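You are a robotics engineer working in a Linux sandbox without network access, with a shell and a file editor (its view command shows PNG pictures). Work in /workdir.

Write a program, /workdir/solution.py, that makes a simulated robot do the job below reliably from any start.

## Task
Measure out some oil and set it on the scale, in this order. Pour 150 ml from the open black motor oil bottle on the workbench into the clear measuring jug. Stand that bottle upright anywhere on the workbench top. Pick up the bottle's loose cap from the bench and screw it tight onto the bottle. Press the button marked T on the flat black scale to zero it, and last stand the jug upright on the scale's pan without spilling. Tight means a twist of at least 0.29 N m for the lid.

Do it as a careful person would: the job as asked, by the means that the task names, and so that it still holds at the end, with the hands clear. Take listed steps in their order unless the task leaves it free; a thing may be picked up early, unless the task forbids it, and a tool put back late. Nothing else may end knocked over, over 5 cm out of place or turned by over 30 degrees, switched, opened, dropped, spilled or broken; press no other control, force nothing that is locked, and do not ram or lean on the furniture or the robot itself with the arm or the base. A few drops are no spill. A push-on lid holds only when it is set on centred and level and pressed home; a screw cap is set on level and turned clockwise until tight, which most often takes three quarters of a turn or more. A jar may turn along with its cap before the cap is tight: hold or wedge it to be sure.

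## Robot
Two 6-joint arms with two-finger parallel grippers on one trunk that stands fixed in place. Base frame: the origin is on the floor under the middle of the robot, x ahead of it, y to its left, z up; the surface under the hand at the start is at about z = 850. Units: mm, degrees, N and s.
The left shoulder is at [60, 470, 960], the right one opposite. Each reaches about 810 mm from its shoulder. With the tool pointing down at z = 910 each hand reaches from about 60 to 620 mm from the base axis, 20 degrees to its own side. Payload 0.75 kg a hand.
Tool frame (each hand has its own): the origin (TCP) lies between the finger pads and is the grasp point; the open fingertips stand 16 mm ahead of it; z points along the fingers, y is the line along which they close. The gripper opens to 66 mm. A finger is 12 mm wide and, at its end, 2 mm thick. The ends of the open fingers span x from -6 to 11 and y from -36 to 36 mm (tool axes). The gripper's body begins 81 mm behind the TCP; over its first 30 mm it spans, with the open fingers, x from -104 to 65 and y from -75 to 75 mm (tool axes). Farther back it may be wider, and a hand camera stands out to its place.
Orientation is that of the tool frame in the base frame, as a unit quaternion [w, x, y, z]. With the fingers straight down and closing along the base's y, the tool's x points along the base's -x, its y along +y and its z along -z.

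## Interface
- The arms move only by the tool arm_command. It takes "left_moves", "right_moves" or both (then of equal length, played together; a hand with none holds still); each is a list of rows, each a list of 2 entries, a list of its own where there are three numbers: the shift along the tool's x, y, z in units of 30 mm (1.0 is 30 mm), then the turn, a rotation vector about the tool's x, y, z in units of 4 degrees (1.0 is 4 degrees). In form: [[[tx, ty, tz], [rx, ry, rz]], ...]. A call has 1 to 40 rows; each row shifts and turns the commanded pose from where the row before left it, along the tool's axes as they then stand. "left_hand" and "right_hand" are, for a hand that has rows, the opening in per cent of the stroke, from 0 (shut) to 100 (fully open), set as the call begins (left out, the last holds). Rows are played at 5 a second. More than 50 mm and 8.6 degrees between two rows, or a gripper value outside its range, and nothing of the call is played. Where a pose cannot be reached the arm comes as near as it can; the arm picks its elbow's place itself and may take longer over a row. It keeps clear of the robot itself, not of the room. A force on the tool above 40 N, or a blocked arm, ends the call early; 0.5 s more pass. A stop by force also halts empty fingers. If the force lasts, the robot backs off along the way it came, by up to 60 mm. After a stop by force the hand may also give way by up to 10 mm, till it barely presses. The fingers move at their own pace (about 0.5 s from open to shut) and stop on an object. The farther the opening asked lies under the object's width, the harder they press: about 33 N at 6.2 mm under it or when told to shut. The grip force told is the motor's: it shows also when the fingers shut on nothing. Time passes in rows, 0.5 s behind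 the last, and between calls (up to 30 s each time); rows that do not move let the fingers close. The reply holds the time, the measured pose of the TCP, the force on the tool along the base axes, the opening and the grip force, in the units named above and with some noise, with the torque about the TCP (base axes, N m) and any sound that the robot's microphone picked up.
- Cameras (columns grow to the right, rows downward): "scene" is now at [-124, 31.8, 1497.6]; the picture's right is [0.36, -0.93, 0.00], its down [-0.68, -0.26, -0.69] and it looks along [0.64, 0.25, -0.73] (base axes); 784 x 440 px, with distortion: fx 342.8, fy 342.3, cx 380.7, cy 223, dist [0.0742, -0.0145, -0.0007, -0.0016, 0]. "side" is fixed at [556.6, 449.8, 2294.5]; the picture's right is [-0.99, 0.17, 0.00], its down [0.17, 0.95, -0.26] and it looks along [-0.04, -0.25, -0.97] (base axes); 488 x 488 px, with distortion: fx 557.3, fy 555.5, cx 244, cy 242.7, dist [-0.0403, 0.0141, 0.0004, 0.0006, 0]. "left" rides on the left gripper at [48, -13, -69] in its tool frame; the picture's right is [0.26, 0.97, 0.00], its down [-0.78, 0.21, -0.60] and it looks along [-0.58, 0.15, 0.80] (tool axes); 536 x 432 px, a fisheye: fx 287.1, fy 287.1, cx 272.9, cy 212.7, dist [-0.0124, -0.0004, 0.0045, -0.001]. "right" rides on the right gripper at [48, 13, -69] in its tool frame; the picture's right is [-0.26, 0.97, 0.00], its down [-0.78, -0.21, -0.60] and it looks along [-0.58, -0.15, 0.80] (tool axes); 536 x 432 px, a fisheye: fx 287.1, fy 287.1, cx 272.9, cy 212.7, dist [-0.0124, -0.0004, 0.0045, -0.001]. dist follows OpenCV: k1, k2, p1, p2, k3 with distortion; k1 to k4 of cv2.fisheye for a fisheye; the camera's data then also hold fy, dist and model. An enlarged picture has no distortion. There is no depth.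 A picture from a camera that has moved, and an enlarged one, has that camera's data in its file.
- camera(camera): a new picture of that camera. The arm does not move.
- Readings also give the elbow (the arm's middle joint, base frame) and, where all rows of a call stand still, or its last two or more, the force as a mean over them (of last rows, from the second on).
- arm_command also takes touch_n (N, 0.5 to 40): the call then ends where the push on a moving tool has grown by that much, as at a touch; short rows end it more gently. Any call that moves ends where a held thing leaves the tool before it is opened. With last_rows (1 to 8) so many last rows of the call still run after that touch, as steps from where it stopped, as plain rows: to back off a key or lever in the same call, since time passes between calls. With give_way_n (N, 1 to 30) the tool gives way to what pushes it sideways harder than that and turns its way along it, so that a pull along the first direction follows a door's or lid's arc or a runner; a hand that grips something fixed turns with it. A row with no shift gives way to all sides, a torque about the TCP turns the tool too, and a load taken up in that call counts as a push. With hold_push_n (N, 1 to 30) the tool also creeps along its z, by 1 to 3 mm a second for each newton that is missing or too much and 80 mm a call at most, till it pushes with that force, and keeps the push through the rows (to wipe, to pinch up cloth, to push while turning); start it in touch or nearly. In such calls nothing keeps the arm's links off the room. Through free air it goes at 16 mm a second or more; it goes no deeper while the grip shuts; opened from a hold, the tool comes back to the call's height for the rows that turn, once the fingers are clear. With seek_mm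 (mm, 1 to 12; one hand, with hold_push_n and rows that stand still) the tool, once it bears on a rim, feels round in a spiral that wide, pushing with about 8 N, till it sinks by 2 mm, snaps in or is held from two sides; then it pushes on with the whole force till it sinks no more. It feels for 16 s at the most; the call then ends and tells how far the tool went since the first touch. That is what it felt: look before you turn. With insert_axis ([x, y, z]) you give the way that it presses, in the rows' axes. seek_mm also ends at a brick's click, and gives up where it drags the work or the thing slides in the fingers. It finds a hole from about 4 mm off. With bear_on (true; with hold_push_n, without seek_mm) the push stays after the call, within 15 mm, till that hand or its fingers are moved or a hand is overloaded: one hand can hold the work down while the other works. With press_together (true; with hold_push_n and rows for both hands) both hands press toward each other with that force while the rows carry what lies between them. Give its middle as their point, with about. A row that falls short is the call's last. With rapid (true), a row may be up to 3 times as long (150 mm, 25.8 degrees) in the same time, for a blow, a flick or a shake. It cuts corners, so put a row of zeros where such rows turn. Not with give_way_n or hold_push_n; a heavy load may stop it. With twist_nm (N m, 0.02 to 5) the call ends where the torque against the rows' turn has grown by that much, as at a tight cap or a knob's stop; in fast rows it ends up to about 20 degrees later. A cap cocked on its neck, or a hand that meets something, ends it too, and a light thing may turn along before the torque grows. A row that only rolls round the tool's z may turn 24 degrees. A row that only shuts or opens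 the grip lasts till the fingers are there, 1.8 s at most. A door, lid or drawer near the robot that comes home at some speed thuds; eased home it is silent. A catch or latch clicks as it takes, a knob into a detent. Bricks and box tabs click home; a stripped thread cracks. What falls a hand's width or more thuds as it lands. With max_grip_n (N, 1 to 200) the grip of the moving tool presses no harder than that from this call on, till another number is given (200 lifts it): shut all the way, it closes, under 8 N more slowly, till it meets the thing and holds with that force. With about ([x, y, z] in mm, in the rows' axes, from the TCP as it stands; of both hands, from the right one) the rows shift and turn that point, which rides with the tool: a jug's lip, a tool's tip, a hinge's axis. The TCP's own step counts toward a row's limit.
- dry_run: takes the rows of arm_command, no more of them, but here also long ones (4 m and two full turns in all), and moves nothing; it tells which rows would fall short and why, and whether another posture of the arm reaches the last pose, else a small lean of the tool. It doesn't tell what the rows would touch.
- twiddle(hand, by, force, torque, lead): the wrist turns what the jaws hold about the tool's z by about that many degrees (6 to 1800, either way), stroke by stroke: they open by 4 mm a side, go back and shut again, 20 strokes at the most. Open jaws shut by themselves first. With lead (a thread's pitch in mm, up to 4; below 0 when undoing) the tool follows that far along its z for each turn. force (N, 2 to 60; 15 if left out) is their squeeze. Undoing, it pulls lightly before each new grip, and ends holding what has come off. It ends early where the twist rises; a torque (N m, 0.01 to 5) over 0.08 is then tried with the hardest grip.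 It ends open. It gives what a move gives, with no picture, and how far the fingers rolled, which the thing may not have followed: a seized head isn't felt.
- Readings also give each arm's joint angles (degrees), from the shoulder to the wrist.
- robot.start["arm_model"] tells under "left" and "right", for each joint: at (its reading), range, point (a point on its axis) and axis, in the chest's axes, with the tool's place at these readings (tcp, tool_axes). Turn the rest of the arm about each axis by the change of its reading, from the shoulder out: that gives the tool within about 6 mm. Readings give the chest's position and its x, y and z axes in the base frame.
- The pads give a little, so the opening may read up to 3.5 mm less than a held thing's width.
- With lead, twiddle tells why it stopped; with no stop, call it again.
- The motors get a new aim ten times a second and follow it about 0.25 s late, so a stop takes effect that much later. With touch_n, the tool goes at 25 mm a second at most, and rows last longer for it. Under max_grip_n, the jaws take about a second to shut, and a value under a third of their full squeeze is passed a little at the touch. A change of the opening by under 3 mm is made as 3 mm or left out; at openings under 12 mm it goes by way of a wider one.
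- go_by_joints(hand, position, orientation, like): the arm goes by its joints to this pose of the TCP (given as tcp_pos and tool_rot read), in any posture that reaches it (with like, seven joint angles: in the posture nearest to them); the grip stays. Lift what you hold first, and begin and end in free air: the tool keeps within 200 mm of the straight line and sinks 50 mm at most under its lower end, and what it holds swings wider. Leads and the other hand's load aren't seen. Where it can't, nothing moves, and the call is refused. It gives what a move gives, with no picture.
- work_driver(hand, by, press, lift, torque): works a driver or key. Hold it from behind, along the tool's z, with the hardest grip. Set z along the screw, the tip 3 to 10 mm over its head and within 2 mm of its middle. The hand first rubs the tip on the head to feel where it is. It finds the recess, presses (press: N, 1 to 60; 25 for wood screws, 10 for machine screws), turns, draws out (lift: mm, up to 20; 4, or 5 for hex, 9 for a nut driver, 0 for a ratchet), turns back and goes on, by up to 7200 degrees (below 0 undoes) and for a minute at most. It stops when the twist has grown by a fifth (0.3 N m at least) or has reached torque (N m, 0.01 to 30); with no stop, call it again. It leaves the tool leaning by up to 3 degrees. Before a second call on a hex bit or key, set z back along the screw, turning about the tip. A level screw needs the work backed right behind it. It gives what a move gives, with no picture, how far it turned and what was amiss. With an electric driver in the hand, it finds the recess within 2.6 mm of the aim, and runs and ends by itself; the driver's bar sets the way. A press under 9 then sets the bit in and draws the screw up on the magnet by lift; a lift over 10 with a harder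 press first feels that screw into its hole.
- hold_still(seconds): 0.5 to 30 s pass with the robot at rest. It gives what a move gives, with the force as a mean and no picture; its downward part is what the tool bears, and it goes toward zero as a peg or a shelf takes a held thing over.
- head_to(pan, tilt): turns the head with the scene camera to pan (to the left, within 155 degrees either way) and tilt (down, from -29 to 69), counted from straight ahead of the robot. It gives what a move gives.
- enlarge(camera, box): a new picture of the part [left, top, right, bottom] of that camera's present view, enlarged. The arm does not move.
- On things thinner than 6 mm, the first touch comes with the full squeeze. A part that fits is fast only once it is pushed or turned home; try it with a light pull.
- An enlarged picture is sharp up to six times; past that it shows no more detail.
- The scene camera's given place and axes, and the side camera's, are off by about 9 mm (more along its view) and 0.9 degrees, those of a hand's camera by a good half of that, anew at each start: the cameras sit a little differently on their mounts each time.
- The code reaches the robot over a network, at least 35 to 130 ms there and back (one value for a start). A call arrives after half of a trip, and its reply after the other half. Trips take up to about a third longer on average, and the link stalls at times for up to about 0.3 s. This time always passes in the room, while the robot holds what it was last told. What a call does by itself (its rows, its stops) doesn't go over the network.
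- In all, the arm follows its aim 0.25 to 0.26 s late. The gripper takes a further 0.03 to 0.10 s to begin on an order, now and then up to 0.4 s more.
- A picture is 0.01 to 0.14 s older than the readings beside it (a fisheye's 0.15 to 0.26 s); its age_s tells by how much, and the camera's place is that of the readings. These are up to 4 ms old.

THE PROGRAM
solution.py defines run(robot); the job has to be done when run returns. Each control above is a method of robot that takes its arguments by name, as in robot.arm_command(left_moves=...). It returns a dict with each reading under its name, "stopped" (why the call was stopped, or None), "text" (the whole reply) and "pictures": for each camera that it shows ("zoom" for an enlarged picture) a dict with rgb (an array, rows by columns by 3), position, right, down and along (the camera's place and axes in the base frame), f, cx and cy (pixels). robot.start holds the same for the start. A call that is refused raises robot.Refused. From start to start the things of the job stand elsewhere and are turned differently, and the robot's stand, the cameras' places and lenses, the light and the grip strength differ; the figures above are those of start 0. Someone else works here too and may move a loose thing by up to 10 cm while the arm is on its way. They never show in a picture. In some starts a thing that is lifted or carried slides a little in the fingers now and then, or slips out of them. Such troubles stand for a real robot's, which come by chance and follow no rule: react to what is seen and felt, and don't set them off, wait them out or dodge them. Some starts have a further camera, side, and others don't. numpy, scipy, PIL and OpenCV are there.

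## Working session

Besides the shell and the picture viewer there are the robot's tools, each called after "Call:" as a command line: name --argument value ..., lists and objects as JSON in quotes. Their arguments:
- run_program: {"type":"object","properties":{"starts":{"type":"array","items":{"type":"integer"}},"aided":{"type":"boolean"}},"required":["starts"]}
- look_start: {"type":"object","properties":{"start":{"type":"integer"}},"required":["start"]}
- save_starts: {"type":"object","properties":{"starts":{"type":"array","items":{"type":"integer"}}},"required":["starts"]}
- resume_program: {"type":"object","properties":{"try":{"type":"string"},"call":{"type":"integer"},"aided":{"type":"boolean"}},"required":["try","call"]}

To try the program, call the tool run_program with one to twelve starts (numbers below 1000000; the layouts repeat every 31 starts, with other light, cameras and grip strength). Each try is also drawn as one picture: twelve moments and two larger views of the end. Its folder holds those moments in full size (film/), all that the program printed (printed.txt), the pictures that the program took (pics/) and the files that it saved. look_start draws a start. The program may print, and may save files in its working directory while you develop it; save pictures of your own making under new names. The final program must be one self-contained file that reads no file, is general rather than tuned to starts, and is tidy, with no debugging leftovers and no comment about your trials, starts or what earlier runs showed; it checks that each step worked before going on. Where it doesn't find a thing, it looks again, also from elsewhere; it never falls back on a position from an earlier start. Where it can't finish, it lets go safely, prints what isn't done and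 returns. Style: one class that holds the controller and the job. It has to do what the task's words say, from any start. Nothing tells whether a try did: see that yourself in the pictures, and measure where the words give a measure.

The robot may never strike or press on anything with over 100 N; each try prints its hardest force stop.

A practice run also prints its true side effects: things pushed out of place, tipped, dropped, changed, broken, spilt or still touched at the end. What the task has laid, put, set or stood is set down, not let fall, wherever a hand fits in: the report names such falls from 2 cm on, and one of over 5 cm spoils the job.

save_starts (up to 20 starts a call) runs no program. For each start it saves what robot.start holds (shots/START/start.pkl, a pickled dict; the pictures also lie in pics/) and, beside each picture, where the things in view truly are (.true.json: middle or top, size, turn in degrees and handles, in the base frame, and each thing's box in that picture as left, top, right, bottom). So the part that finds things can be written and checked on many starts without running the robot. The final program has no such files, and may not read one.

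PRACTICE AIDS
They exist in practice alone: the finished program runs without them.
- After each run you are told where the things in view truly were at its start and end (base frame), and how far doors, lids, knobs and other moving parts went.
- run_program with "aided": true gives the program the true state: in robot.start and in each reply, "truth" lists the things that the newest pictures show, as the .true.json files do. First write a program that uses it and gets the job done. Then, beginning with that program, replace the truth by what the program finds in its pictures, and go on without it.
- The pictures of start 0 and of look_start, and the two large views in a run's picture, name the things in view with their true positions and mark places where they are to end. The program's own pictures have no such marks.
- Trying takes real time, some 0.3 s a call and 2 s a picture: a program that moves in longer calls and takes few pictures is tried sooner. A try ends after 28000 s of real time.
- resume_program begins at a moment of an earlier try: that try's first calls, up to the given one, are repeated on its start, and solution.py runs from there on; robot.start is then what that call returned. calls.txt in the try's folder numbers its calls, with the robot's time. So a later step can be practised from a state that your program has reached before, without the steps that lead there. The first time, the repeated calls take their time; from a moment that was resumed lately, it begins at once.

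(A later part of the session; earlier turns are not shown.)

```bash
cd /workdir && ls && wc -l src/*.py solution.py && cat src/80_scale.py && cat src/90_job.py
```

```text
__pycache__
dev
final_039.py
pics
runs
shots
solution.py
src
src_ctx3
src_ctx4
src_ctx5
src_ctx6
src_ctx7
src_ctx8
src_ctx9
src_holder
start0
tmp_disp.png
tmp_fits.pkl
tmp_oil.pkl
view
    23 src/10_head.py
   375 src/20_geom.py
   191 src/30_fit.py
   199 src/40_things.py
    50 src/45_oil.py
   303 src/50_control.py
   114 src/55_world.py
   237 src/57_plan.py
   231 src/60_handling.py
   108 src/70_pour.py
   155 src/75_cap.py
    41 src/80_scale.py
    48 src/90_job.py
  2075 solution.py
  4150 total

    # ------------------------------------------------------------ the scale

    def zero_scale(self):
        """Press the T button with the tips of the shut fingers."""
        scale = self.find("scale")
        self.refresh("jug")
        options = [(hand, (BUTTON - axes @ FINGERTIP, axes), None) for hand in HANDS[::-1]
                   for lean in (0, 20, 35) for aside in (0, -30, 30, -60, 60, -90, 90)
                   for axes in [tool_axes(self.radial(hand, scale) + aside, lean)]]
        choice = self.choose_grasp("scale", options)
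        if choice is None:
            raise RuntimeError("the scale's button is out of reach")
        hand, press, _ = choice
        self.grip(hand, 0, 1)
        self.come_down(hand, raised(compose(scale, press), HOVER), ["scale"])
        press = compose(self.look_down_at("scale", hand), press)
        self.go(hand, raised(press, 25), speed=40.0, within=1.5)
        self.go(hand, raised(press, 9), speed=25.0, within=1.5)
        for depth in (5, 6, 7, 8):
            self.move(hand, raised(press, -depth), speed=12.0)
            if "click" in self.state["text"]:
                break
        else:
            raise RuntimeError("the scale's button did not click")
        self.rise(hand)
        self.park(hand)

    def jug_on_pan(self):
        guess = standing(self.pan(), 0, BENCH_Z + PAN_Z)
        pose, fit = locate(THINGS["jug"], self.zoom_on("jug", guess, 20), guess, 25.0)
        return fit > FOUND["jug"] and gap(pose, guess)[0] < 22

    def weigh_jug(self):
        """Pinch the jug's wall and stand the jug in the middle of the pan."""
        self.find("scale")
        if not self.jug_on_pan():
            self.find("jug")
            self.shift("jug", self.make_way_for(lambda: self.jug_choice(self.pan())))
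            if not self.jug_on_pan():
                raise RuntimeError("the jug is not seen on the pan")

    # ------------------------------------------------------------ the job

    def prepare(self):
        self.calibrate()
        self.survey_bench()

    def clear_hand(self, hand):
        """Set down what a hand holds, and take the hand out of the work."""
        if hand in self.held:
            try:
                self.put_back(hand)
            except (RuntimeError, self.robot.Refused):
                if hand in self.held:
                    drop = self.held_pose(hand)[0][2] - BENCH_Z + 3
                    self.move(hand, raised(self.pose(hand), -drop), speed=25.0)
        self.let_go(hand)
        self.rise(hand)
        self.park(hand)

    def attempt(self, step, tries=5):
        """Do a step; after a mishap clear the hands, look again and begin the step anew."""
        for _ in range(tries):
            try:
                step()
                return True
            except Exception as mishap:
                print(f"Mishap: {mishap}.")
            for hand in HANDS:
                try:
                    self.clear_hand(hand)
                except Exception as mishap:
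                    print(f"Mishap: {mishap}.")
        return False

    def work(self):
        steps = [(self.prepare, "find the bench"), (self.pour_oil, "pour the oil"),
                 (self.stand_bottle, "stand the bottle"), (self.tighten_cap, "screw the cap on"),
                 (self.zero_scale, "zero the scale"), (self.weigh_jug, "stand the jug on the pan")]
        for number, (step, _) in enumerate(steps):
            if not self.attempt(step):
                print("Not done: " + ", ".join(words for _, words in steps[number:]) + ".")
                return
        print("The job is done.")


def run(robot):
    OilJob(robot).work()
```

```bash
cd /workdir && cat src/75_cap.py && cat src/55_world.py
```

```text
    # ------------------------------------------------------------ capping

    def cap_on_neck(self):
        """The cap's height over the bottle's foot, if the head sees it on the neck, else None."""
        guess = raised(standing(self.things["bottle"][0]), CAP_TIGHT_Z + 1)
        pose, fit = fit_outline(self.zoom_on("cap", guess), THINGS["cap"],
                                [raised(guess, z) for z in (0, 8, 16)], [1, 1, 8, 0, 0, 0])
        return pose[0][2] - BENCH_Z if fit > 0.9 else None

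    def ready_cap(self):
        """Move the jug, the bottle or the cap till the cap can be gripped from straight above."""
        def grip_without_bottle():
            with self.supposing(bottle=self.place_clear_of("cap") or self.things["bottle"]):
                return self.cap_choice()

        for name in THINGS:
            self.find(name)
        self.make_way_for(grip_without_bottle)
        if self.cap_choice() is None or self.rate_place(self.things["bottle"]) < 0.4:
            self.put_bottle_at(self.place_clear_of("cap"))
        if self.cap_choice() is None:
            self.shift("cap", self.choose_grasp("cap", self.cap_options()))
        choice = self.cap_choice()
        if choice is None:
            raise RuntimeError("the cap cannot be gripped from above")
        return choice[1]

    def over_neck(self, height):
        """The tool at this height over the bottle, with its wrist wound up for a long turn."""
        place = self.things["bottle"][0]
        heading = bearing(place - self.arms["left"]["shoulder"])
        return place + UP * height, tool_axes(heading, 0, -160)

    def bottle_by(self, part, height, cam):
        """The bottle's pose, from where a hand's camera sees its mouth or its cap."""
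        place, axes = self.things["bottle"]
        guesses = [standing(place + offset, 0, BENCH_Z + height)
                   for offset in [0] + ring(4) + ring(9)]
        pose, fit = fit_outline(cam, part, guesses, [5, 5, 2, 0, 0, 0], (4, 2, 1.2, 1.0))
        if fit < 0.75:
            raise RuntimeError("the bottle is no longer where it was")
        return at_height(pose[0], BENCH_Z), axes

    def seat_cap(self):
        """Set the held cap level on the neck, dabbing round the place seen till it goes over."""
        def tool_at(height, off=0.0):
            place, axes = self.over_neck(height)
            return place + off - axes @ self.held["left"][1][0], axes

        def cap_height():
            return self.held_pose("left")[0][2] - BENCH_Z

        self.rise("left")
        self.come_down("left", compose(self.over_neck(270), standing([-23, 0], 0, 0)), ["bottle"])
        cam = self.hand_view("left", self.hand_picture("left"))
        guesses = [raised(self.held_pose("left"), -drop) for drop in (0, 6, 12)]
        cap, fit = fit_outline(cam, THINGS["cap"], guesses, [3, 3, 3, 2, 2, 0])
        if fit < 0.7:
            raise RuntimeError("the cap is not seen in the hand")
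        self.held["left"] = "cap", relative(self.pose("left"), cap)
        self.things["bottle"] = self.bottle_by(MOUTH, 0, cam)
        self.go("left", tool_at(MOUTH_Z + 14), speed=30.0, within=2.0)
        for dab in range(30):
            off = 0.4 * np.sqrt(dab) * level(137.5 * dab)
            self.go("left", tool_at(MOUTH_Z + 6, off), speed=30.0, within=2.5)
            self.move("left", tool_at(MOUTH_Z - 8, off), speed=15.0)
            if cap_height() < MOUTH_Z - 3.5:
                break
        else:
            raise RuntimeError("the cap did not go over the neck")
        self.move("left", tool_at(CAP_TIGHT_Z + 2), speed=15.0)
        self.move("left", tool_at(CAP_TIGHT_Z), speed=2.0, push=8.0)
        if abs(cap_height() - CAP_TIGHT_Z - 2) > 6:
            raise RuntimeError("the cap does not rest on the neck's thread")

    def start_cap(self):
        """Pick up the cap and turn it half a turn onto the neck, so that its thread bears."""
        self.find("bottle")
        if self.cap_on_neck() is None:
            self.models["bottle"] = THINGS["bottle"]
            self.take("cap", "left", self.ready_cap())
            self.seat_cap()
            del self.held["left"]
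            self.models["bottle"] = CAPPED
            self.roll("left", 180, 5.0, twist_nm=0.2)
            self.clear_hand("left")
            self.find("bottle")
            if self.cap_on_neck() is None:
                raise RuntimeError("the cap is not seen on the neck")
        self.things.pop("cap", None)

    def ready_bottle(self):
        """Stand the bottle where both hands get at it, with the jug out of the way."""
        for name in list(self.things):
            self.find(name)
        self.put_bottle_at(self.make_way_for(self.place_for_tightening))
        if self.rate_hold(self.things["bottle"]) < 0.4:
            raise RuntimeError("the bottle leaves the right hand too little room")

    def hold_bottle(self):
        """Hold the standing bottle by its flat sides, so that it cannot turn with the cap."""
        self.grip("right", 66, 1)
        self.come_down("right", compose(self.things["bottle"], HOLD_LOOK), ["bottle"])
        cam = self.hand_view("right", self.hand_picture("right"))
        grasp = compose(self.bottle_by(THINGS["cap"], CAP_TIGHT_Z, cam), HOLD_GRASP)
        self.go("right", raised(grasp, 120), speed=50.0, within=2.0)
        self.descend("right", grasp, (90, 68, 45, 22, 0))
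        self.shut_on("bottle", "right", FLAT_SIDES)
        self.relax("right")

    def grip_cap_on_neck(self):
        self.grip("left", 66, 1)
        self.come_down("left", self.over_neck(270), ["bottle"])
        cam = self.hand_view("left", self.hand_picture("left"))
        self.things["bottle"] = self.bottle_by(THINGS["cap"], CAP_TIGHT_Z, cam)
        self.descend("left", self.over_neck(CAP_TIGHT_Z + 16), (30, 15, 0))
        self.shut_on("cap", "left")
        self.relax("left")

    def wrist_room(self):
        """How many degrees the left wrist can still turn the cap on."""
        return self.joints("left")[5] - self.arms["left"]["range"][5, 0] - 4

    def turn_cap(self):
        """Turn the cap on as far as the wrist goes, slowly once it bears; tells if it is tight."""
        while self.wrist_room() > 10:
            self.roll("left", self.wrist_room() - 3, 5.0, twist_nm=0.15)
            twists = []
            while self.wrist_room() > 2.5 and (len(twists) < 3 or twists[-1] > 0.1):
                self.call("hold_still", seconds=1.0)
                twists.append(self.state["left_moment"][2])
                if twists[-1] > TWIST_NM or (len(twists) > 7 and min(twists[-5:]) > TWIST_NM - 0.1):
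                    return True
                self.roll("left", 2.5, 2.5)
        return False

    def tighten_cap(self):
        """Hold the bottle and turn its cap tight, with a new grip if the wrist is at its end."""
        self.start_cap()
        self.ready_bottle()
        self.hold_bottle()
        self.grip_cap_on_neck()
        room = self.wrist_room()
        tight = self.turn_cap()
        if not tight:
            self.let_go("left")
            self.roll("left", self.wrist_room() - room, 20.0)
            self.shut_on("cap", "left")
            tight = self.turn_cap()
        for hand in HANDS:
            self.clear_hand(hand)
        self.find("bottle")
        if not tight or (self.cap_on_neck() or np.inf) > CAP_TIGHT_Z + 3.5:
            raise RuntimeError("the cap is not tight on the neck")

    # ------------------------------------------------------------ the things on the bench

    def survey_bench(self):
        """Find the front and back of the blue strip, the clutter behind it and the vice."""
        cam = self.look()
        grid = level_grid((100, 850), (-450, 900), BENCH_Z, 3.0)
        image, seen = drape([cam], grid)
        blue = blueness(blur(image, 1.0))
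        share = ((blue > 0.4 * np.percentile(blue[seen], 90)) & seen).mean(1)
        sums = np.r_[0, np.cumsum(share)]
        rows = np.arange(10, len(share) - 100)
        filled = (sums[rows + 100] - sums[rows]) / 100
        sudden = (sums[rows + 10] - 2 * sums[rows] + sums[rows - 10]) / 10
        back = float(grid[rows[np.argmax(filled + 0.3 * sudden)], 0, 0])
        self.strip = (back - 265, back)
        self.fixtures = [(standing([back, 0]), (15, 900, 2000, 0, 75, 0)),
                         (standing([back, 0]), (150, 900, 2000, 0, 450, 0))]
        red = (redness(image)[..., 0] > 0.2) & seen & (grid[..., 0] < back)
        red = cv2.morphologyEx(red.astype(np.uint8), cv2.MORPH_OPEN, disc(3))
        count, labels, stats, _ = cv2.connectedComponentsWithStats(red)
        for label in range(1, count):
            if stats[label, cv2.CC_STAT_AREA] > 1000:
                spots = grid[labels == label]
                edge = spots[:, 1].min()
                far = spots[spots[:, 1] < edge + 25, 0].max()
                self.fixtures += [(standing([far, edge + 200]), (-170, 5, 200, 0, 22, 0)),
                                  (standing([far, edge + 200]), (-330, 5, 175, 0, 95, 0))]

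    def zoom_on(self, name, pose, margin=10):
        """An enlarged picture of a thing, with the points of the arms and the bottle before it."""
        cam = self.enlarge(placed(pose, thing_points(name)), margin)
        parts = [self.swept(hand, [self.joints(hand) + self.errors[hand][:6]],
                            hand_points(self.state[hand + "_opening"])) for hand in HANDS]
        bottle = self.bottle_pose()
        if name != "bottle" and bottle is not None and np.ptp(
                [bottle[0][:2], pose[0][:2]], axis=0).max() > 20:
            parts.append(placed(bottle, thing_points("bottle")))
        blockers = np.concatenate(parts)
        return dict(cam, blockers=blockers[in_view(cam, project(cam, blockers), -20)])

    def bottle_pose(self):
        for hand, (name, _) in self.held.items():
            if name == "bottle":
                return self.held_pose(hand)
        return self.things.get("bottle")

    def look_nearby(self, name, offsets=()):
        known = self.things[name]
        return refit(self.models[name], self.zoom_on(name, known), known, offsets)

    def look_again(self, name):
        """Refit a thing from the head; None if it is not seen where it was."""
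        pose, fit = self.look_nearby(name)
        return pose if fit >= 0.9 and gap(pose, self.things[name])[0] < 9 else None

    def search_with_head(self, name):
        x_range = (self.strip[0] - 10, self.strip[1] + 40)
        guesses = search(self.look(), self.models[name], x_range, (-600, 700), 5.0, 4)
        return [locate(self.models[name], self.zoom_on(name, guess), guess) for guess in guesses]

    def search_with_hand(self, name, hand, outward):
        self.swing(hand, self.polar_pose(hand, outward, 400, BENCH_Z + 290))
        cam = self.hand_view(hand, self.hand_picture(hand))
        self.park(hand)
        x_range, y = (self.strip[0] - 10, self.strip[1] + 40), cam["p"][1]
        guesses = search(cam, self.models[name], x_range, (y - 250, y + 250), 4.0, 4)
        return [locate(self.models[name], cam, guess) for guess in guesses]

    def find(self, name):
        """Find a thing: near its last place, else from the head, or else from the hands."""
        fits = [self.look_nearby(name, ring(7) + ring(14))] if name in self.things else []
        pose = best_of(fits, 1.25)
        looks = [lambda: self.search_with_head(name)] * 2
        looks += [lambda h=hand, o=outward: self.search_with_hand(name, h, o)
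                  for hand in HANDS if hand not in self.held for outward in (-50, -20, 10)]
        while pose is None:
            if not looks:
                raise RuntimeError(f"the {name} was not found")
            fits += looks.pop(0)()
            pose = best_of(fits, FOUND[name])
        self.things[name] = pose
        return pose

    def refresh(self, *names):
        """Bring standing things up to date as far as the head sees them; gives those that moved."""
        before = dict(self.things)
        for name in names:
            self.things[name] = (self.look_again(name) or best_of(self.search_with_head(name), 1.0)
                                 or before[name])
        return [name for name in names if gap(self.things[name], before[name])[0] > 15]

    def expect_in_place(self, *names):
        if moved := self.refresh(*names):
            raise RuntimeError(f"the {moved[0]} has been moved")

    def look_down_at(self, name, hand):
        """Make sure of a thing that a hand is over, and refit it from that hand if it can."""
        from_head = self.look_again(name)
        known = from_head or self.things[name]
        pose, fit = refit(self.models[name], self.hand_view(hand, self.hand_picture(hand)), known)
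        if fit < (0.8 if from_head else 1.0) or gap(pose, known)[0] > 7:
            pose = from_head
        if pose is None:
            raise RuntimeError(f"the {name} is no longer where it was")
        self.things[name] = pose
        return pose

    def room(self, points, ignore=()):
        """The least distance from these points to the bench, its fixtures and the things."""
        blocks = self.fixtures + [(pose, solid) for name, pose in self.things.items()
                                  if name not in ignore for solid in SOLIDS[name]]
        gaps = [solid_distance(pose, solid, points).min() for pose, solid in blocks]
        return min(gaps + ([] if "bench" in ignore else [points[:, 2].min() - BENCH_Z]))
```

```bash
cd /workdir && cat src/10_head.py src/40_things.py src/45_oil.py src/70_pour.py
```

```text
"""Pour 150 ml of oil into the jug, cap the bottle, zero the scale and stand the jug on it.

Units are mm, degrees, N and s, in the robot's base frame. The program first calibrates the head
camera, the hand cameras and the arms' joints against each other on the bench's paint. After that
it finds each thing by fitting its outline in enlarged pictures, and looks again before it grips.
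"""
import contextlib
import functools
import itertools

import cv2
import numpy as np
from scipy.optimize import least_squares
from scipy.spatial.transform import Rotation

HANDS = ("left", "right")
JOINTS = [0, 1, 3, 4, 5, 6]
GIVE = np.array([0.35, 0.39, 0.28, 0.9, 0.75, 0.0])  # degrees that a joint yields to a N m
UP = np.array([0.0, 0.0, 1.0])
STILL = [[0.0, 0.0, 0.0], [0.0, 0.0, 0.0]]
BENCH_Z = 850.0
OIL_ML, TRAILING_ML = 150.0, 12.0  # the measure, and what still runs in after tipping back
TWIST_NM = 0.46  # as read from the motors, with room for their friction and noise


# ---------------------------------------------------------------- the things

def redness(rgb):
    rgb = blur(rgb, 0.8)
    return ((rgb[..., 0] - rgb[..., 1:].max(-1)) / (rgb.max(-1) + 25))[..., None]


def log_colours(rgb):
    return blur(np.log(rgb + 20.0), 0.8)


def contrast(full):
    return lambda rise: np.linalg.norm(rise, axis=-1) / full


def jug_edges():
    """A tapered beaker with its spout toward -x and a flat hook of a handle toward +x."""
    wall = lathe([(0.1, 0), (48, 0), (48.8, 1.5), (JUG_RADIUS, JUG_HEIGHT),
                  (JUG_RADIUS - 1.5, JUG_HEIGHT), (JUG_RADIUS - 1.7, JUG_HEIGHT - 3)], 96)
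    angles = np.arange(96) * 360 / 96
    spout = np.clip(1 - np.abs(angles - 180) / 36, 0, 1) ** 1.6
    rise = np.clip((wall[..., 2] - 107) / (JUG_HEIGHT - 107), 0, 1) ** 2
    wall += 14.3 * (spout * rise)[..., None] * level(angles)
    path = np.insert(finer([(57, 133), (80, 132), (90, 125), (93, 112), (92, 70), (89, 34)], 3),
                     1, 0, axis=1)
    normals = np.cross([0, 1, 0], unit(np.gradient(path, axis=0)))
    around = level(np.arange(16) * 22.5)
    handle = path[:, None] + 4.5 * around[:, :1] * normals[:, None] + 11 * around * [0, 1, 0]
    floor = lathe([(46.5, 1.5), (47, 2.5), (0.1, 2.5)], 96, 50)
    return np.concatenate([mesh_edges(part) for part in (wall, handle, floor)])


def bottle_edges(neck):
    """A flat bottle that is long in x, up to a round top with this profile."""
    body = [(0.1, 0, 0.1, 0.1), (53, 0, 24, 15), (56.5, 2, 27, 17), (58.1, 6, 28.5, 18.5),
            (58.1, 135, 28.5, 18.5), (57.7, 148, 27.8, 18.5), (54.3, 158, 26.8, 19.5),
            (43, 170, 23.7, 19.3), (30.3, 182, 22, 18), (19, 192, 18.8, 17)]
    return mesh_edges(rounded(body + [(r, z, r, r) for r, z in neck], 96))


def scale_edges():
    """The rims of a flat slab, of its display and of its button, which lie toward -x."""
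    def rim(length, width, corner, z, count):
        return rounded([(length - 4, z - 0.5, width - 4, 0.1), (length, z, width, corner),
                        (0.1, z, 0.1, 0.1)], count, 200)

    parts = (rim(110, 85, 20, PAN_Z, 240), rim(12, 30, 0.5, PAN_Z, 64) + DISPLAY * [1, 1, 0],
             rim(9, 9, 9, BUTTON[2], 24) + BUTTON * [1, 1, 0])
    return np.concatenate([mesh_edges(part) for part in parts])


def lit_display(shades):
    """Whether a scale is much brighter at its display than around it."""
    spots = DISPLAY + level_grid((-9, 9), (-27, 27), 0, 3.0)
    return np.median(shades(spots)) > 1.6 * np.median(shades(spots + [32, 0, 0]))


def black_body(shades):
    """Whether a bottle is much darker below its shoulder than the bench round its foot."""
    around = level(np.arange(0, 360, 5))[None]
    body = around * [40, 12, 0] + UP * np.arange(120, 160, 5)[:, None, None]
    return np.percentile(shades(body), 30) < 0.8 * np.median(shades(around * [95, 70, 0]))


CAP_HEIGHT, CAP_TIGHT_Z = 22.0, 205.0
MOUTH_Z, MOUTH_RADIUS = 223.0, 16.6
JUG_HEIGHT, JUG_RADIUS = 145.0, 59.1
PAN_Z = 18.0
PAN, DISPLAY, BUTTON = np.array([[18, 0, PAN_Z], [-86, 0, PAN_Z], [-86, -55, PAN_Z + 3]])
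CAP_PROFILE = np.array([(0.1, 0), (19.8, 0), (19.8, 1.5), (19.4, 2), (19.3, 20.3),
                        (18, CAP_HEIGHT), (0.1, CAP_HEIGHT)])
THINGS = {
    "cap": {"edges": mesh_edges(lathe(CAP_PROFILE, 48)), "image": redness,
            "strength": lambda rise: -rise[..., 0] / 0.12, "faint": 0.15, "period": 1},
    "bottle": {"edges": bottle_edges([(16.5, 198), (16.6, 210), (16.2, 210), (16.2, 207)]),
               "image": log_colours, "strength": contrast(0.12), "faint": 0.08, "period": 180,
               "looks": black_body},
    "jug": {"edges": jug_edges(), "image": log_colours, "strength": contrast(0.06),
            "faint": 0.04, "period": 360},
    "scale": {"edges": scale_edges(), "image": log_colours, "strength": contrast(0.12),
              "faint": 0.08, "period": 360, "looks": lit_display}}
CAPPED = dict(THINGS["bottle"], edges=bottle_edges(
    [(16.5, 198), *(CAP_PROFILE[3:] + [0, CAP_TIGHT_Z])]))
MOUTH = dict(THINGS["bottle"], edges=mesh_edges(lathe(
    [(16.7, 205), (16.7, 210), (16.3, 210), (16.3, 199), (22, 197)])))
GRIPS = {"cap": (62, (33, 43)), "bottle": (66, (28, 43)), "jug": (38, (0.3, 12))}  # open, shut
FOUND = {"cap": 1.0, "bottle": 1.0, "jug": 0.85, "scale": 1.0}  # the clear jug shows less
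FLAT_SIDES = (52, 62)
SOLIDS = {"cap": [(-20, 20, 20, 0, 22, 20)],
          "bottle": [(-58.5, 58.5, 29, 0, 165, 15), (-45, 45, 25, 0, 182, 18),
                     (-30, 30, 22, 0, 194, 18), (-20, 20, 20, 0, 230, 20)],
          "jug": [(-60, 60, 60, 0, 145, 60), (-74, 0, 20, 110, 145, 15), (0, 101, 12, 25, 140, 3)],
          "scale": [(-110, 110, 85, 0, 21, 15)]}


def refit(thing, cam, pose, offsets=()):
    """The pose of a standing thing close to a guess, and how well it fits; 1 is enough."""
    guesses = [(pose[0] + offset, pose[1]) for offset in (0, *offsets)]
    pose, fit = fit_outline(cam, thing, guesses, [8, 8, 0, 0, 0, 6 * (thing["period"] > 1)])
    shades = blur(cam["rgb"].max(-1), 1.0)
    if "looks" in thing and not thing["looks"](
            lambda points: sample(shades, project(cam, placed(pose, points)))):
        fit *= 0.7
    return pose, fit


def locate(thing, cam, guess, span=15.0):
    """Like refit, for a guess that is farther off and may be turned any way."""
    x, y, z = guess[0]
    found = search(cam, thing, (x - span, x + span), (y - span, y + span), 1.5, 1, z)
    return refit(thing, cam, found[0]) if found else (guess, 0.0)


def best_of(fits, enough):
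    """The pose that fits best, or None if none fits well enough."""
    pose, fit = max(fits, key=lambda entry: entry[1], default=(None, 0.0))
    return pose if fit >= enough else None


# ---------------------------------------------------------------- room to move

def box_points(low, high, step=14.0):
    """Points on the faces of a box."""
    axes = [np.linspace(a, b, int(np.ceil(abs(b - a) / step)) + 1) for a, b in zip(low, high)]
    points = np.stack(np.meshgrid(*axes), -1).reshape(-1, 3)
    return points[((points == low) | (points == high)).any(1)]


def hand_points(opening):
    """Points on the gripper's body and both fingers, in the tool's axes."""
    parts = [((-29, 6, -74), (31, 30, -45)), ((-19, 4, -45), (22, 24, -28)),
             ((-11, 2, -28), (15, 16, -8)), ((-6, 0, -8), (11, 6, 16))]
    finger = np.concatenate([box_points(*part) for part in parts]) + [0, opening / 2, 0]
    body = [((-22, -76, -101), (22, 76, -74)), ((-116, -24, -139), (-38, 24, -97)),
            ((20, -30, -96), (65, 30, -69)), ((-42, -42, -235), (42, 42, -101))]
    return np.concatenate([finger, finger * [1, -1, 1]] + [box_points(*part) for part in body])


def solid_distance(pose, solid, points):
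    """Distances to an upright block: its ends in x, half width, foot, top and corner radius."""
    start, end, width, foot, top, corner = solid
    d = (np.abs(local(pose, points) - [(start + end) / 2, 0, (foot + top) / 2])
         - [(end - start) / 2 - corner, width - corner, (top - foot) / 2])
    side = np.linalg.norm(np.maximum(d[:, :2], 0), axis=1) + np.minimum(d[:, :2].max(1), 0) - corner
    return (np.hypot(np.maximum(side, 0), np.maximum(d[:, 2], 0))
            + np.minimum(np.maximum(side, d[:, 2]), 0))


@functools.cache
def thing_points(name):
    """Points all over a thing, in its own axes."""
    points = THINGS[name]["edges"][:, 0]
    return points[np.unique((points / 12).round(), axis=0, return_index=True)[1]]


def pour_pose(way, tilt):
    """The bottle, rolled to its right by this tilt, on a way that takes its lip over the jug."""
    jug, heading, lift = way
    axes = turn([0, 0, heading]) @ turn([tilt, 0, 0])
    heights = np.array([263, 261, 229, 188, 180]) + lift * np.array([1, 0.8, 0.45, 0.22, 0])
    lip = (jug + level(heading + 90) * np.interp(tilt, [0, 30, 55], [180, 102, 24])
           + UP * np.interp(tilt, [0, 30, 55, 80, 100], heights))
    return lip - axes @ [0, -MOUTH_RADIUS, MOUTH_Z], axes


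SIDE_GRASP = np.array([-5.0, 0.0, 110.0]), tool_axes(0, 90)
HOLD_GRASP = np.array([-22.0, 0.0, 120.0]), tool_axes(0, 90)
HOLD_LOOK = np.array([-75.0, 0.0, 245.0]), HOLD_GRASP[1]
FINGERTIP = np.array([2.5, 0.0, 16.0])
SAFE_Z, HOVER, LIFT = BENCH_Z + 295, 52.0, 28.0
OPEN_HAND = hand_points(66)
HAND_WITH_BOTTLE = np.concatenate([OPEN_HAND, local(SIDE_GRASP, thing_points("bottle"))])


def neck_grasps(radial):
    """Grips on the bottle's neck, for an arm that comes along this heading in the bottle's axes."""
    return [(UP * (216 - 0.04 * lean), tool_axes(radial + aside, lean))
            for lean in (0, 15, 30, 45) for aside in (0, -30, 30, -60, 60)]


def cap_grasps(radial, leans=(0,)):
    return [(UP * (2 + level(lean) @ [16, 11, 0]), tool_axes(radial + aside, lean))
            for lean in leans for aside in sorted(range(-160, 161, 20), key=abs)]


def rim_grasps(radial):
    """Pinches on the jug's wall, well away from its handle and its spout."""
    grasps = []
    for lean, aside, side in itertools.product((0, 20, 32, 42),
                                               (0, 20, -20, 40, -40, 60, -60, 90, -90), (1, -1)):
        around = radial + aside + 90 * side
        if 32 < abs(wrap(around)) < 135:
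            depth = 22 - 0.0035 * lean ** 2
            axes = turn(4 * level(around + 90)) @ tool_axes(radial + aside, lean)
            grasps.append((level(around) * (JUG_RADIUS - 0.8 - 0.07 * (depth + lean))
                           + level(radial + aside) * 0.25 * lean + UP * (JUG_HEIGHT - depth), axes))
    return grasps


# ---------------------------------------------------------------- the oil in the jug

JUG_FLOOR, JUG_BORE, JUG_FLARE = 4.5, 47.1, 0.0718
WALL_HEIGHTS = np.arange(-8, 60, 0.1)


def yellowness(cam, points):
    colour = np.log(sample(cam["rgb"].astype(np.float32), project(cam, points)) + 8.0)
    return (colour[..., 0] + colour[..., 1]) / 2 - colour[..., 2]


def jug_tints(cam, jug):
    """How yellow the jug's floor is, and its far and its near wall at each height."""
    floor = jug + UP * JUG_FLOOR + (level(np.arange(0, 360, 6))
                                    * 42 * np.sqrt(np.linspace(0.02, 1, 20))[:, None, None])
    heights, around = WALL_HEIGHTS[:, None, None], bearing(jug - cam["p"]) + np.arange(-50, 50)
    walls = [jug + UP * heights + (JUG_BORE + JUG_FLARE * heights) * level(around + side)
             for side in (0, 180)]
    return [yellowness(cam, points) for points in (floor, *walls)]


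def tint_edge(tints, weights, low=-np.inf, high=np.inf):
    """Where a wall's weighted tints just below and just above add up to the most, and to what."""
    means = np.convolve(np.sort(tints, axis=1)[:, 20:80].mean(1), np.ones(20) / 20, "valid")
    heights = WALL_HEIGHTS[20:-19]
    sums = (weights[0] * means[:-20] + weights[1] * means[20:]) * (low < heights) * (heights < high)
    return heights[sums.argmax()], sums.max()


def jug_volume(height):
    """The ml that the jug holds up to this height over its foot."""
    top, bottom = JUG_BORE + JUG_FLARE * height, JUG_BORE + JUG_FLARE * JUG_FLOOR
    return np.pi * (top ** 3 - bottom ** 3) / (3000 * JUG_FLARE)


def oil_volume(tints, empty):
    """The ml in the jug, from the oil's lower edge and its surface on the far and the near wall."""
    floor, far, near = (now - before for now, before in zip(tints, empty))
    puddle = 20.0 * float(np.mean(floor > 0.1))
    back, back_contrast = tint_edge(far, (1, -1.3), low=0)
    front, _ = tint_edge(near, (1, -1), back - 3.5, back + 1.5)
    foot, foot_contrast = tint_edge(near, (-1.3, 1), high=11)
    if puddle < 4 or back_contrast < 0.025:
        return puddle
    depth = back - JUG_FLOOR
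    if depth > 4 and foot_contrast > 0.06:
        depth = 0.35 * back + 0.65 * front - foot - 0.55
    return max(float(jug_volume(JUG_FLOOR + depth)), puddle)

    # ------------------------------------------------------------ pouring

    def take_bottle(self):
        """Come down over the bottle with level fingers and grip its flat sides."""
        bottle = self.things["bottle"]
        self.grip("left", 66, 1)
        self.swing("left", (bottle[0] + UP * 295, tool_axes(heading_of(bottle), 10)))
        grasp = compose(self.look_down_at("bottle", "left"), SIDE_GRASP)
        self.swing("left", raised(grasp, 185))
        self.go("left", raised(grasp, 140), speed=60.0)
        if self.look_again("bottle") is None:
            raise RuntimeError("the bottle is no longer where it was")
        self.descend("left", grasp, (110, 90, 70, 50, 25, 0))
        self.shut_on("bottle", "left", FLAT_SIDES)
        self.held["left"] = "bottle", relative(self.pose("left"), self.things["bottle"])

    def tip_bottle(self, way, *tilts):
        self.go("left", *[self.holding_at("left", pour_pose(way, tilt)) for tilt in tilts],
                speed=60.0, spin=12.0, within=4.0)

    def roll_bottle(self, angle):
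        """Tip the bottle on or back by the wrist's last joint alone."""
        if self.roll("left", angle, 6.5):
            raise RuntimeError("the bottle met something over the jug")

    def read_jug(self):
        """Bring the ml of oil in the jug up to date from a new picture."""
        jug = self.things["jug"]
        cam = self.zoom_on("jug", jug, 6)
        pose, fit = fit_outline(cam, THINGS["jug"], [jug], [3, 3, 0, 0, 0, 0], (3, 1.2))
        if fit < 0.8 or gap(pose, jug)[0] > 4:
            raise RuntimeError("the jug is no longer under the bottle")
        tints = jug_tints(cam, jug[0])
        self.empty_jug = self.empty_jug or tints
        self.oil_ml = oil_volume(tints, self.empty_jug)

    def let_flow(self, way):
        """Tip on in steps that keep the flow gentle, till the jug is about to have enough."""
        begun, rate, aimed = self.oil_ml, 0.0, 0.0
        while (missing := max(OIL_ML - TRAILING_ML, begun + 3) - self.oil_ml) > rate:
            tilt = tilt_of(self.held_pose("left"))
            before, then = self.oil_ml, self.state["time_s"]
            if tilt > 118:
                raise RuntimeError("the bottle holds too little oil")
            wanted = np.clip(missing / 5, 3.0, 13.0)
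            step = 0.4 * (np.sqrt(wanted) - np.sqrt(rate)) + 0.02 * rate
            if (before < begun + 3 and wanted > 6) or tilt > aimed + 12:
                self.move("left", self.holding_at("left", pour_pose(way, tilt + step)))
                aimed = tilt
            else:
                self.roll_bottle(step)
            self.read_jug()
            gain = (self.oil_ml - before) / (self.state["time_s"] - then)
            rate = max(0.4 * rate + 0.6 * gain, 0.0)

    def measure_out(self, way):
        """Pour, read the jug at rest, and top it up if it is short."""
        if self.oil_ml < 3:
            self.empty_jug = None
        self.read_jug()
        self.tip_bottle(way, 66)
        back = 0.0
        while self.oil_ml < OIL_ML - 7:
            self.roll_bottle(back)
            try:
                self.let_flow(way)
            finally:
                self.roll_bottle(-12.0 * ("left" in self.held))
            self.call("hold_still", seconds=3.0)
            self.read_jug()
            back = 8.0

    def pour_oil(self):
        if self.poured:
            return
        for name in THINGS:
            self.find(name)
        self.put_bottle_at(self.place_for_pouring(self.pour_ways()))
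        self.pick_up("bottle", "left", self.take_bottle)
        self.refresh("jug")
        way = self.choose_way(self.pour_ways(), self.joints("left"))[1]
        if way is None:
            raise RuntimeError("the bottle cannot be brought over the jug")
        start, here = self.holding_at("left", pour_pose(way, 0)), self.pose("left")
        self.go("left", (at_height(here[0], start[0][2]), here[1]), start, speed=70.0, spin=20.0,
                within=5.0)
        self.check_held("left")
        if self.look_again("jug") is None:
            raise RuntimeError("the jug is no longer where it was")
        self.tip_bottle(way, 30, 55)
        try:
            self.check_held("left")
            self.measure_out(way)
            self.poured = True
            print(f"Poured about {self.oil_ml:.0f} ml.")
        finally:
            if "left" in self.held:
                self.tip_bottle(way, 55)
                self.check_held("left")
                self.tip_bottle(way, 30, 0)

    def stand_bottle(self):
        if "left" in self.held:
            self.put_back("left")
        self.rise("left")
        self.park("left")
        self.find("bottle")
```

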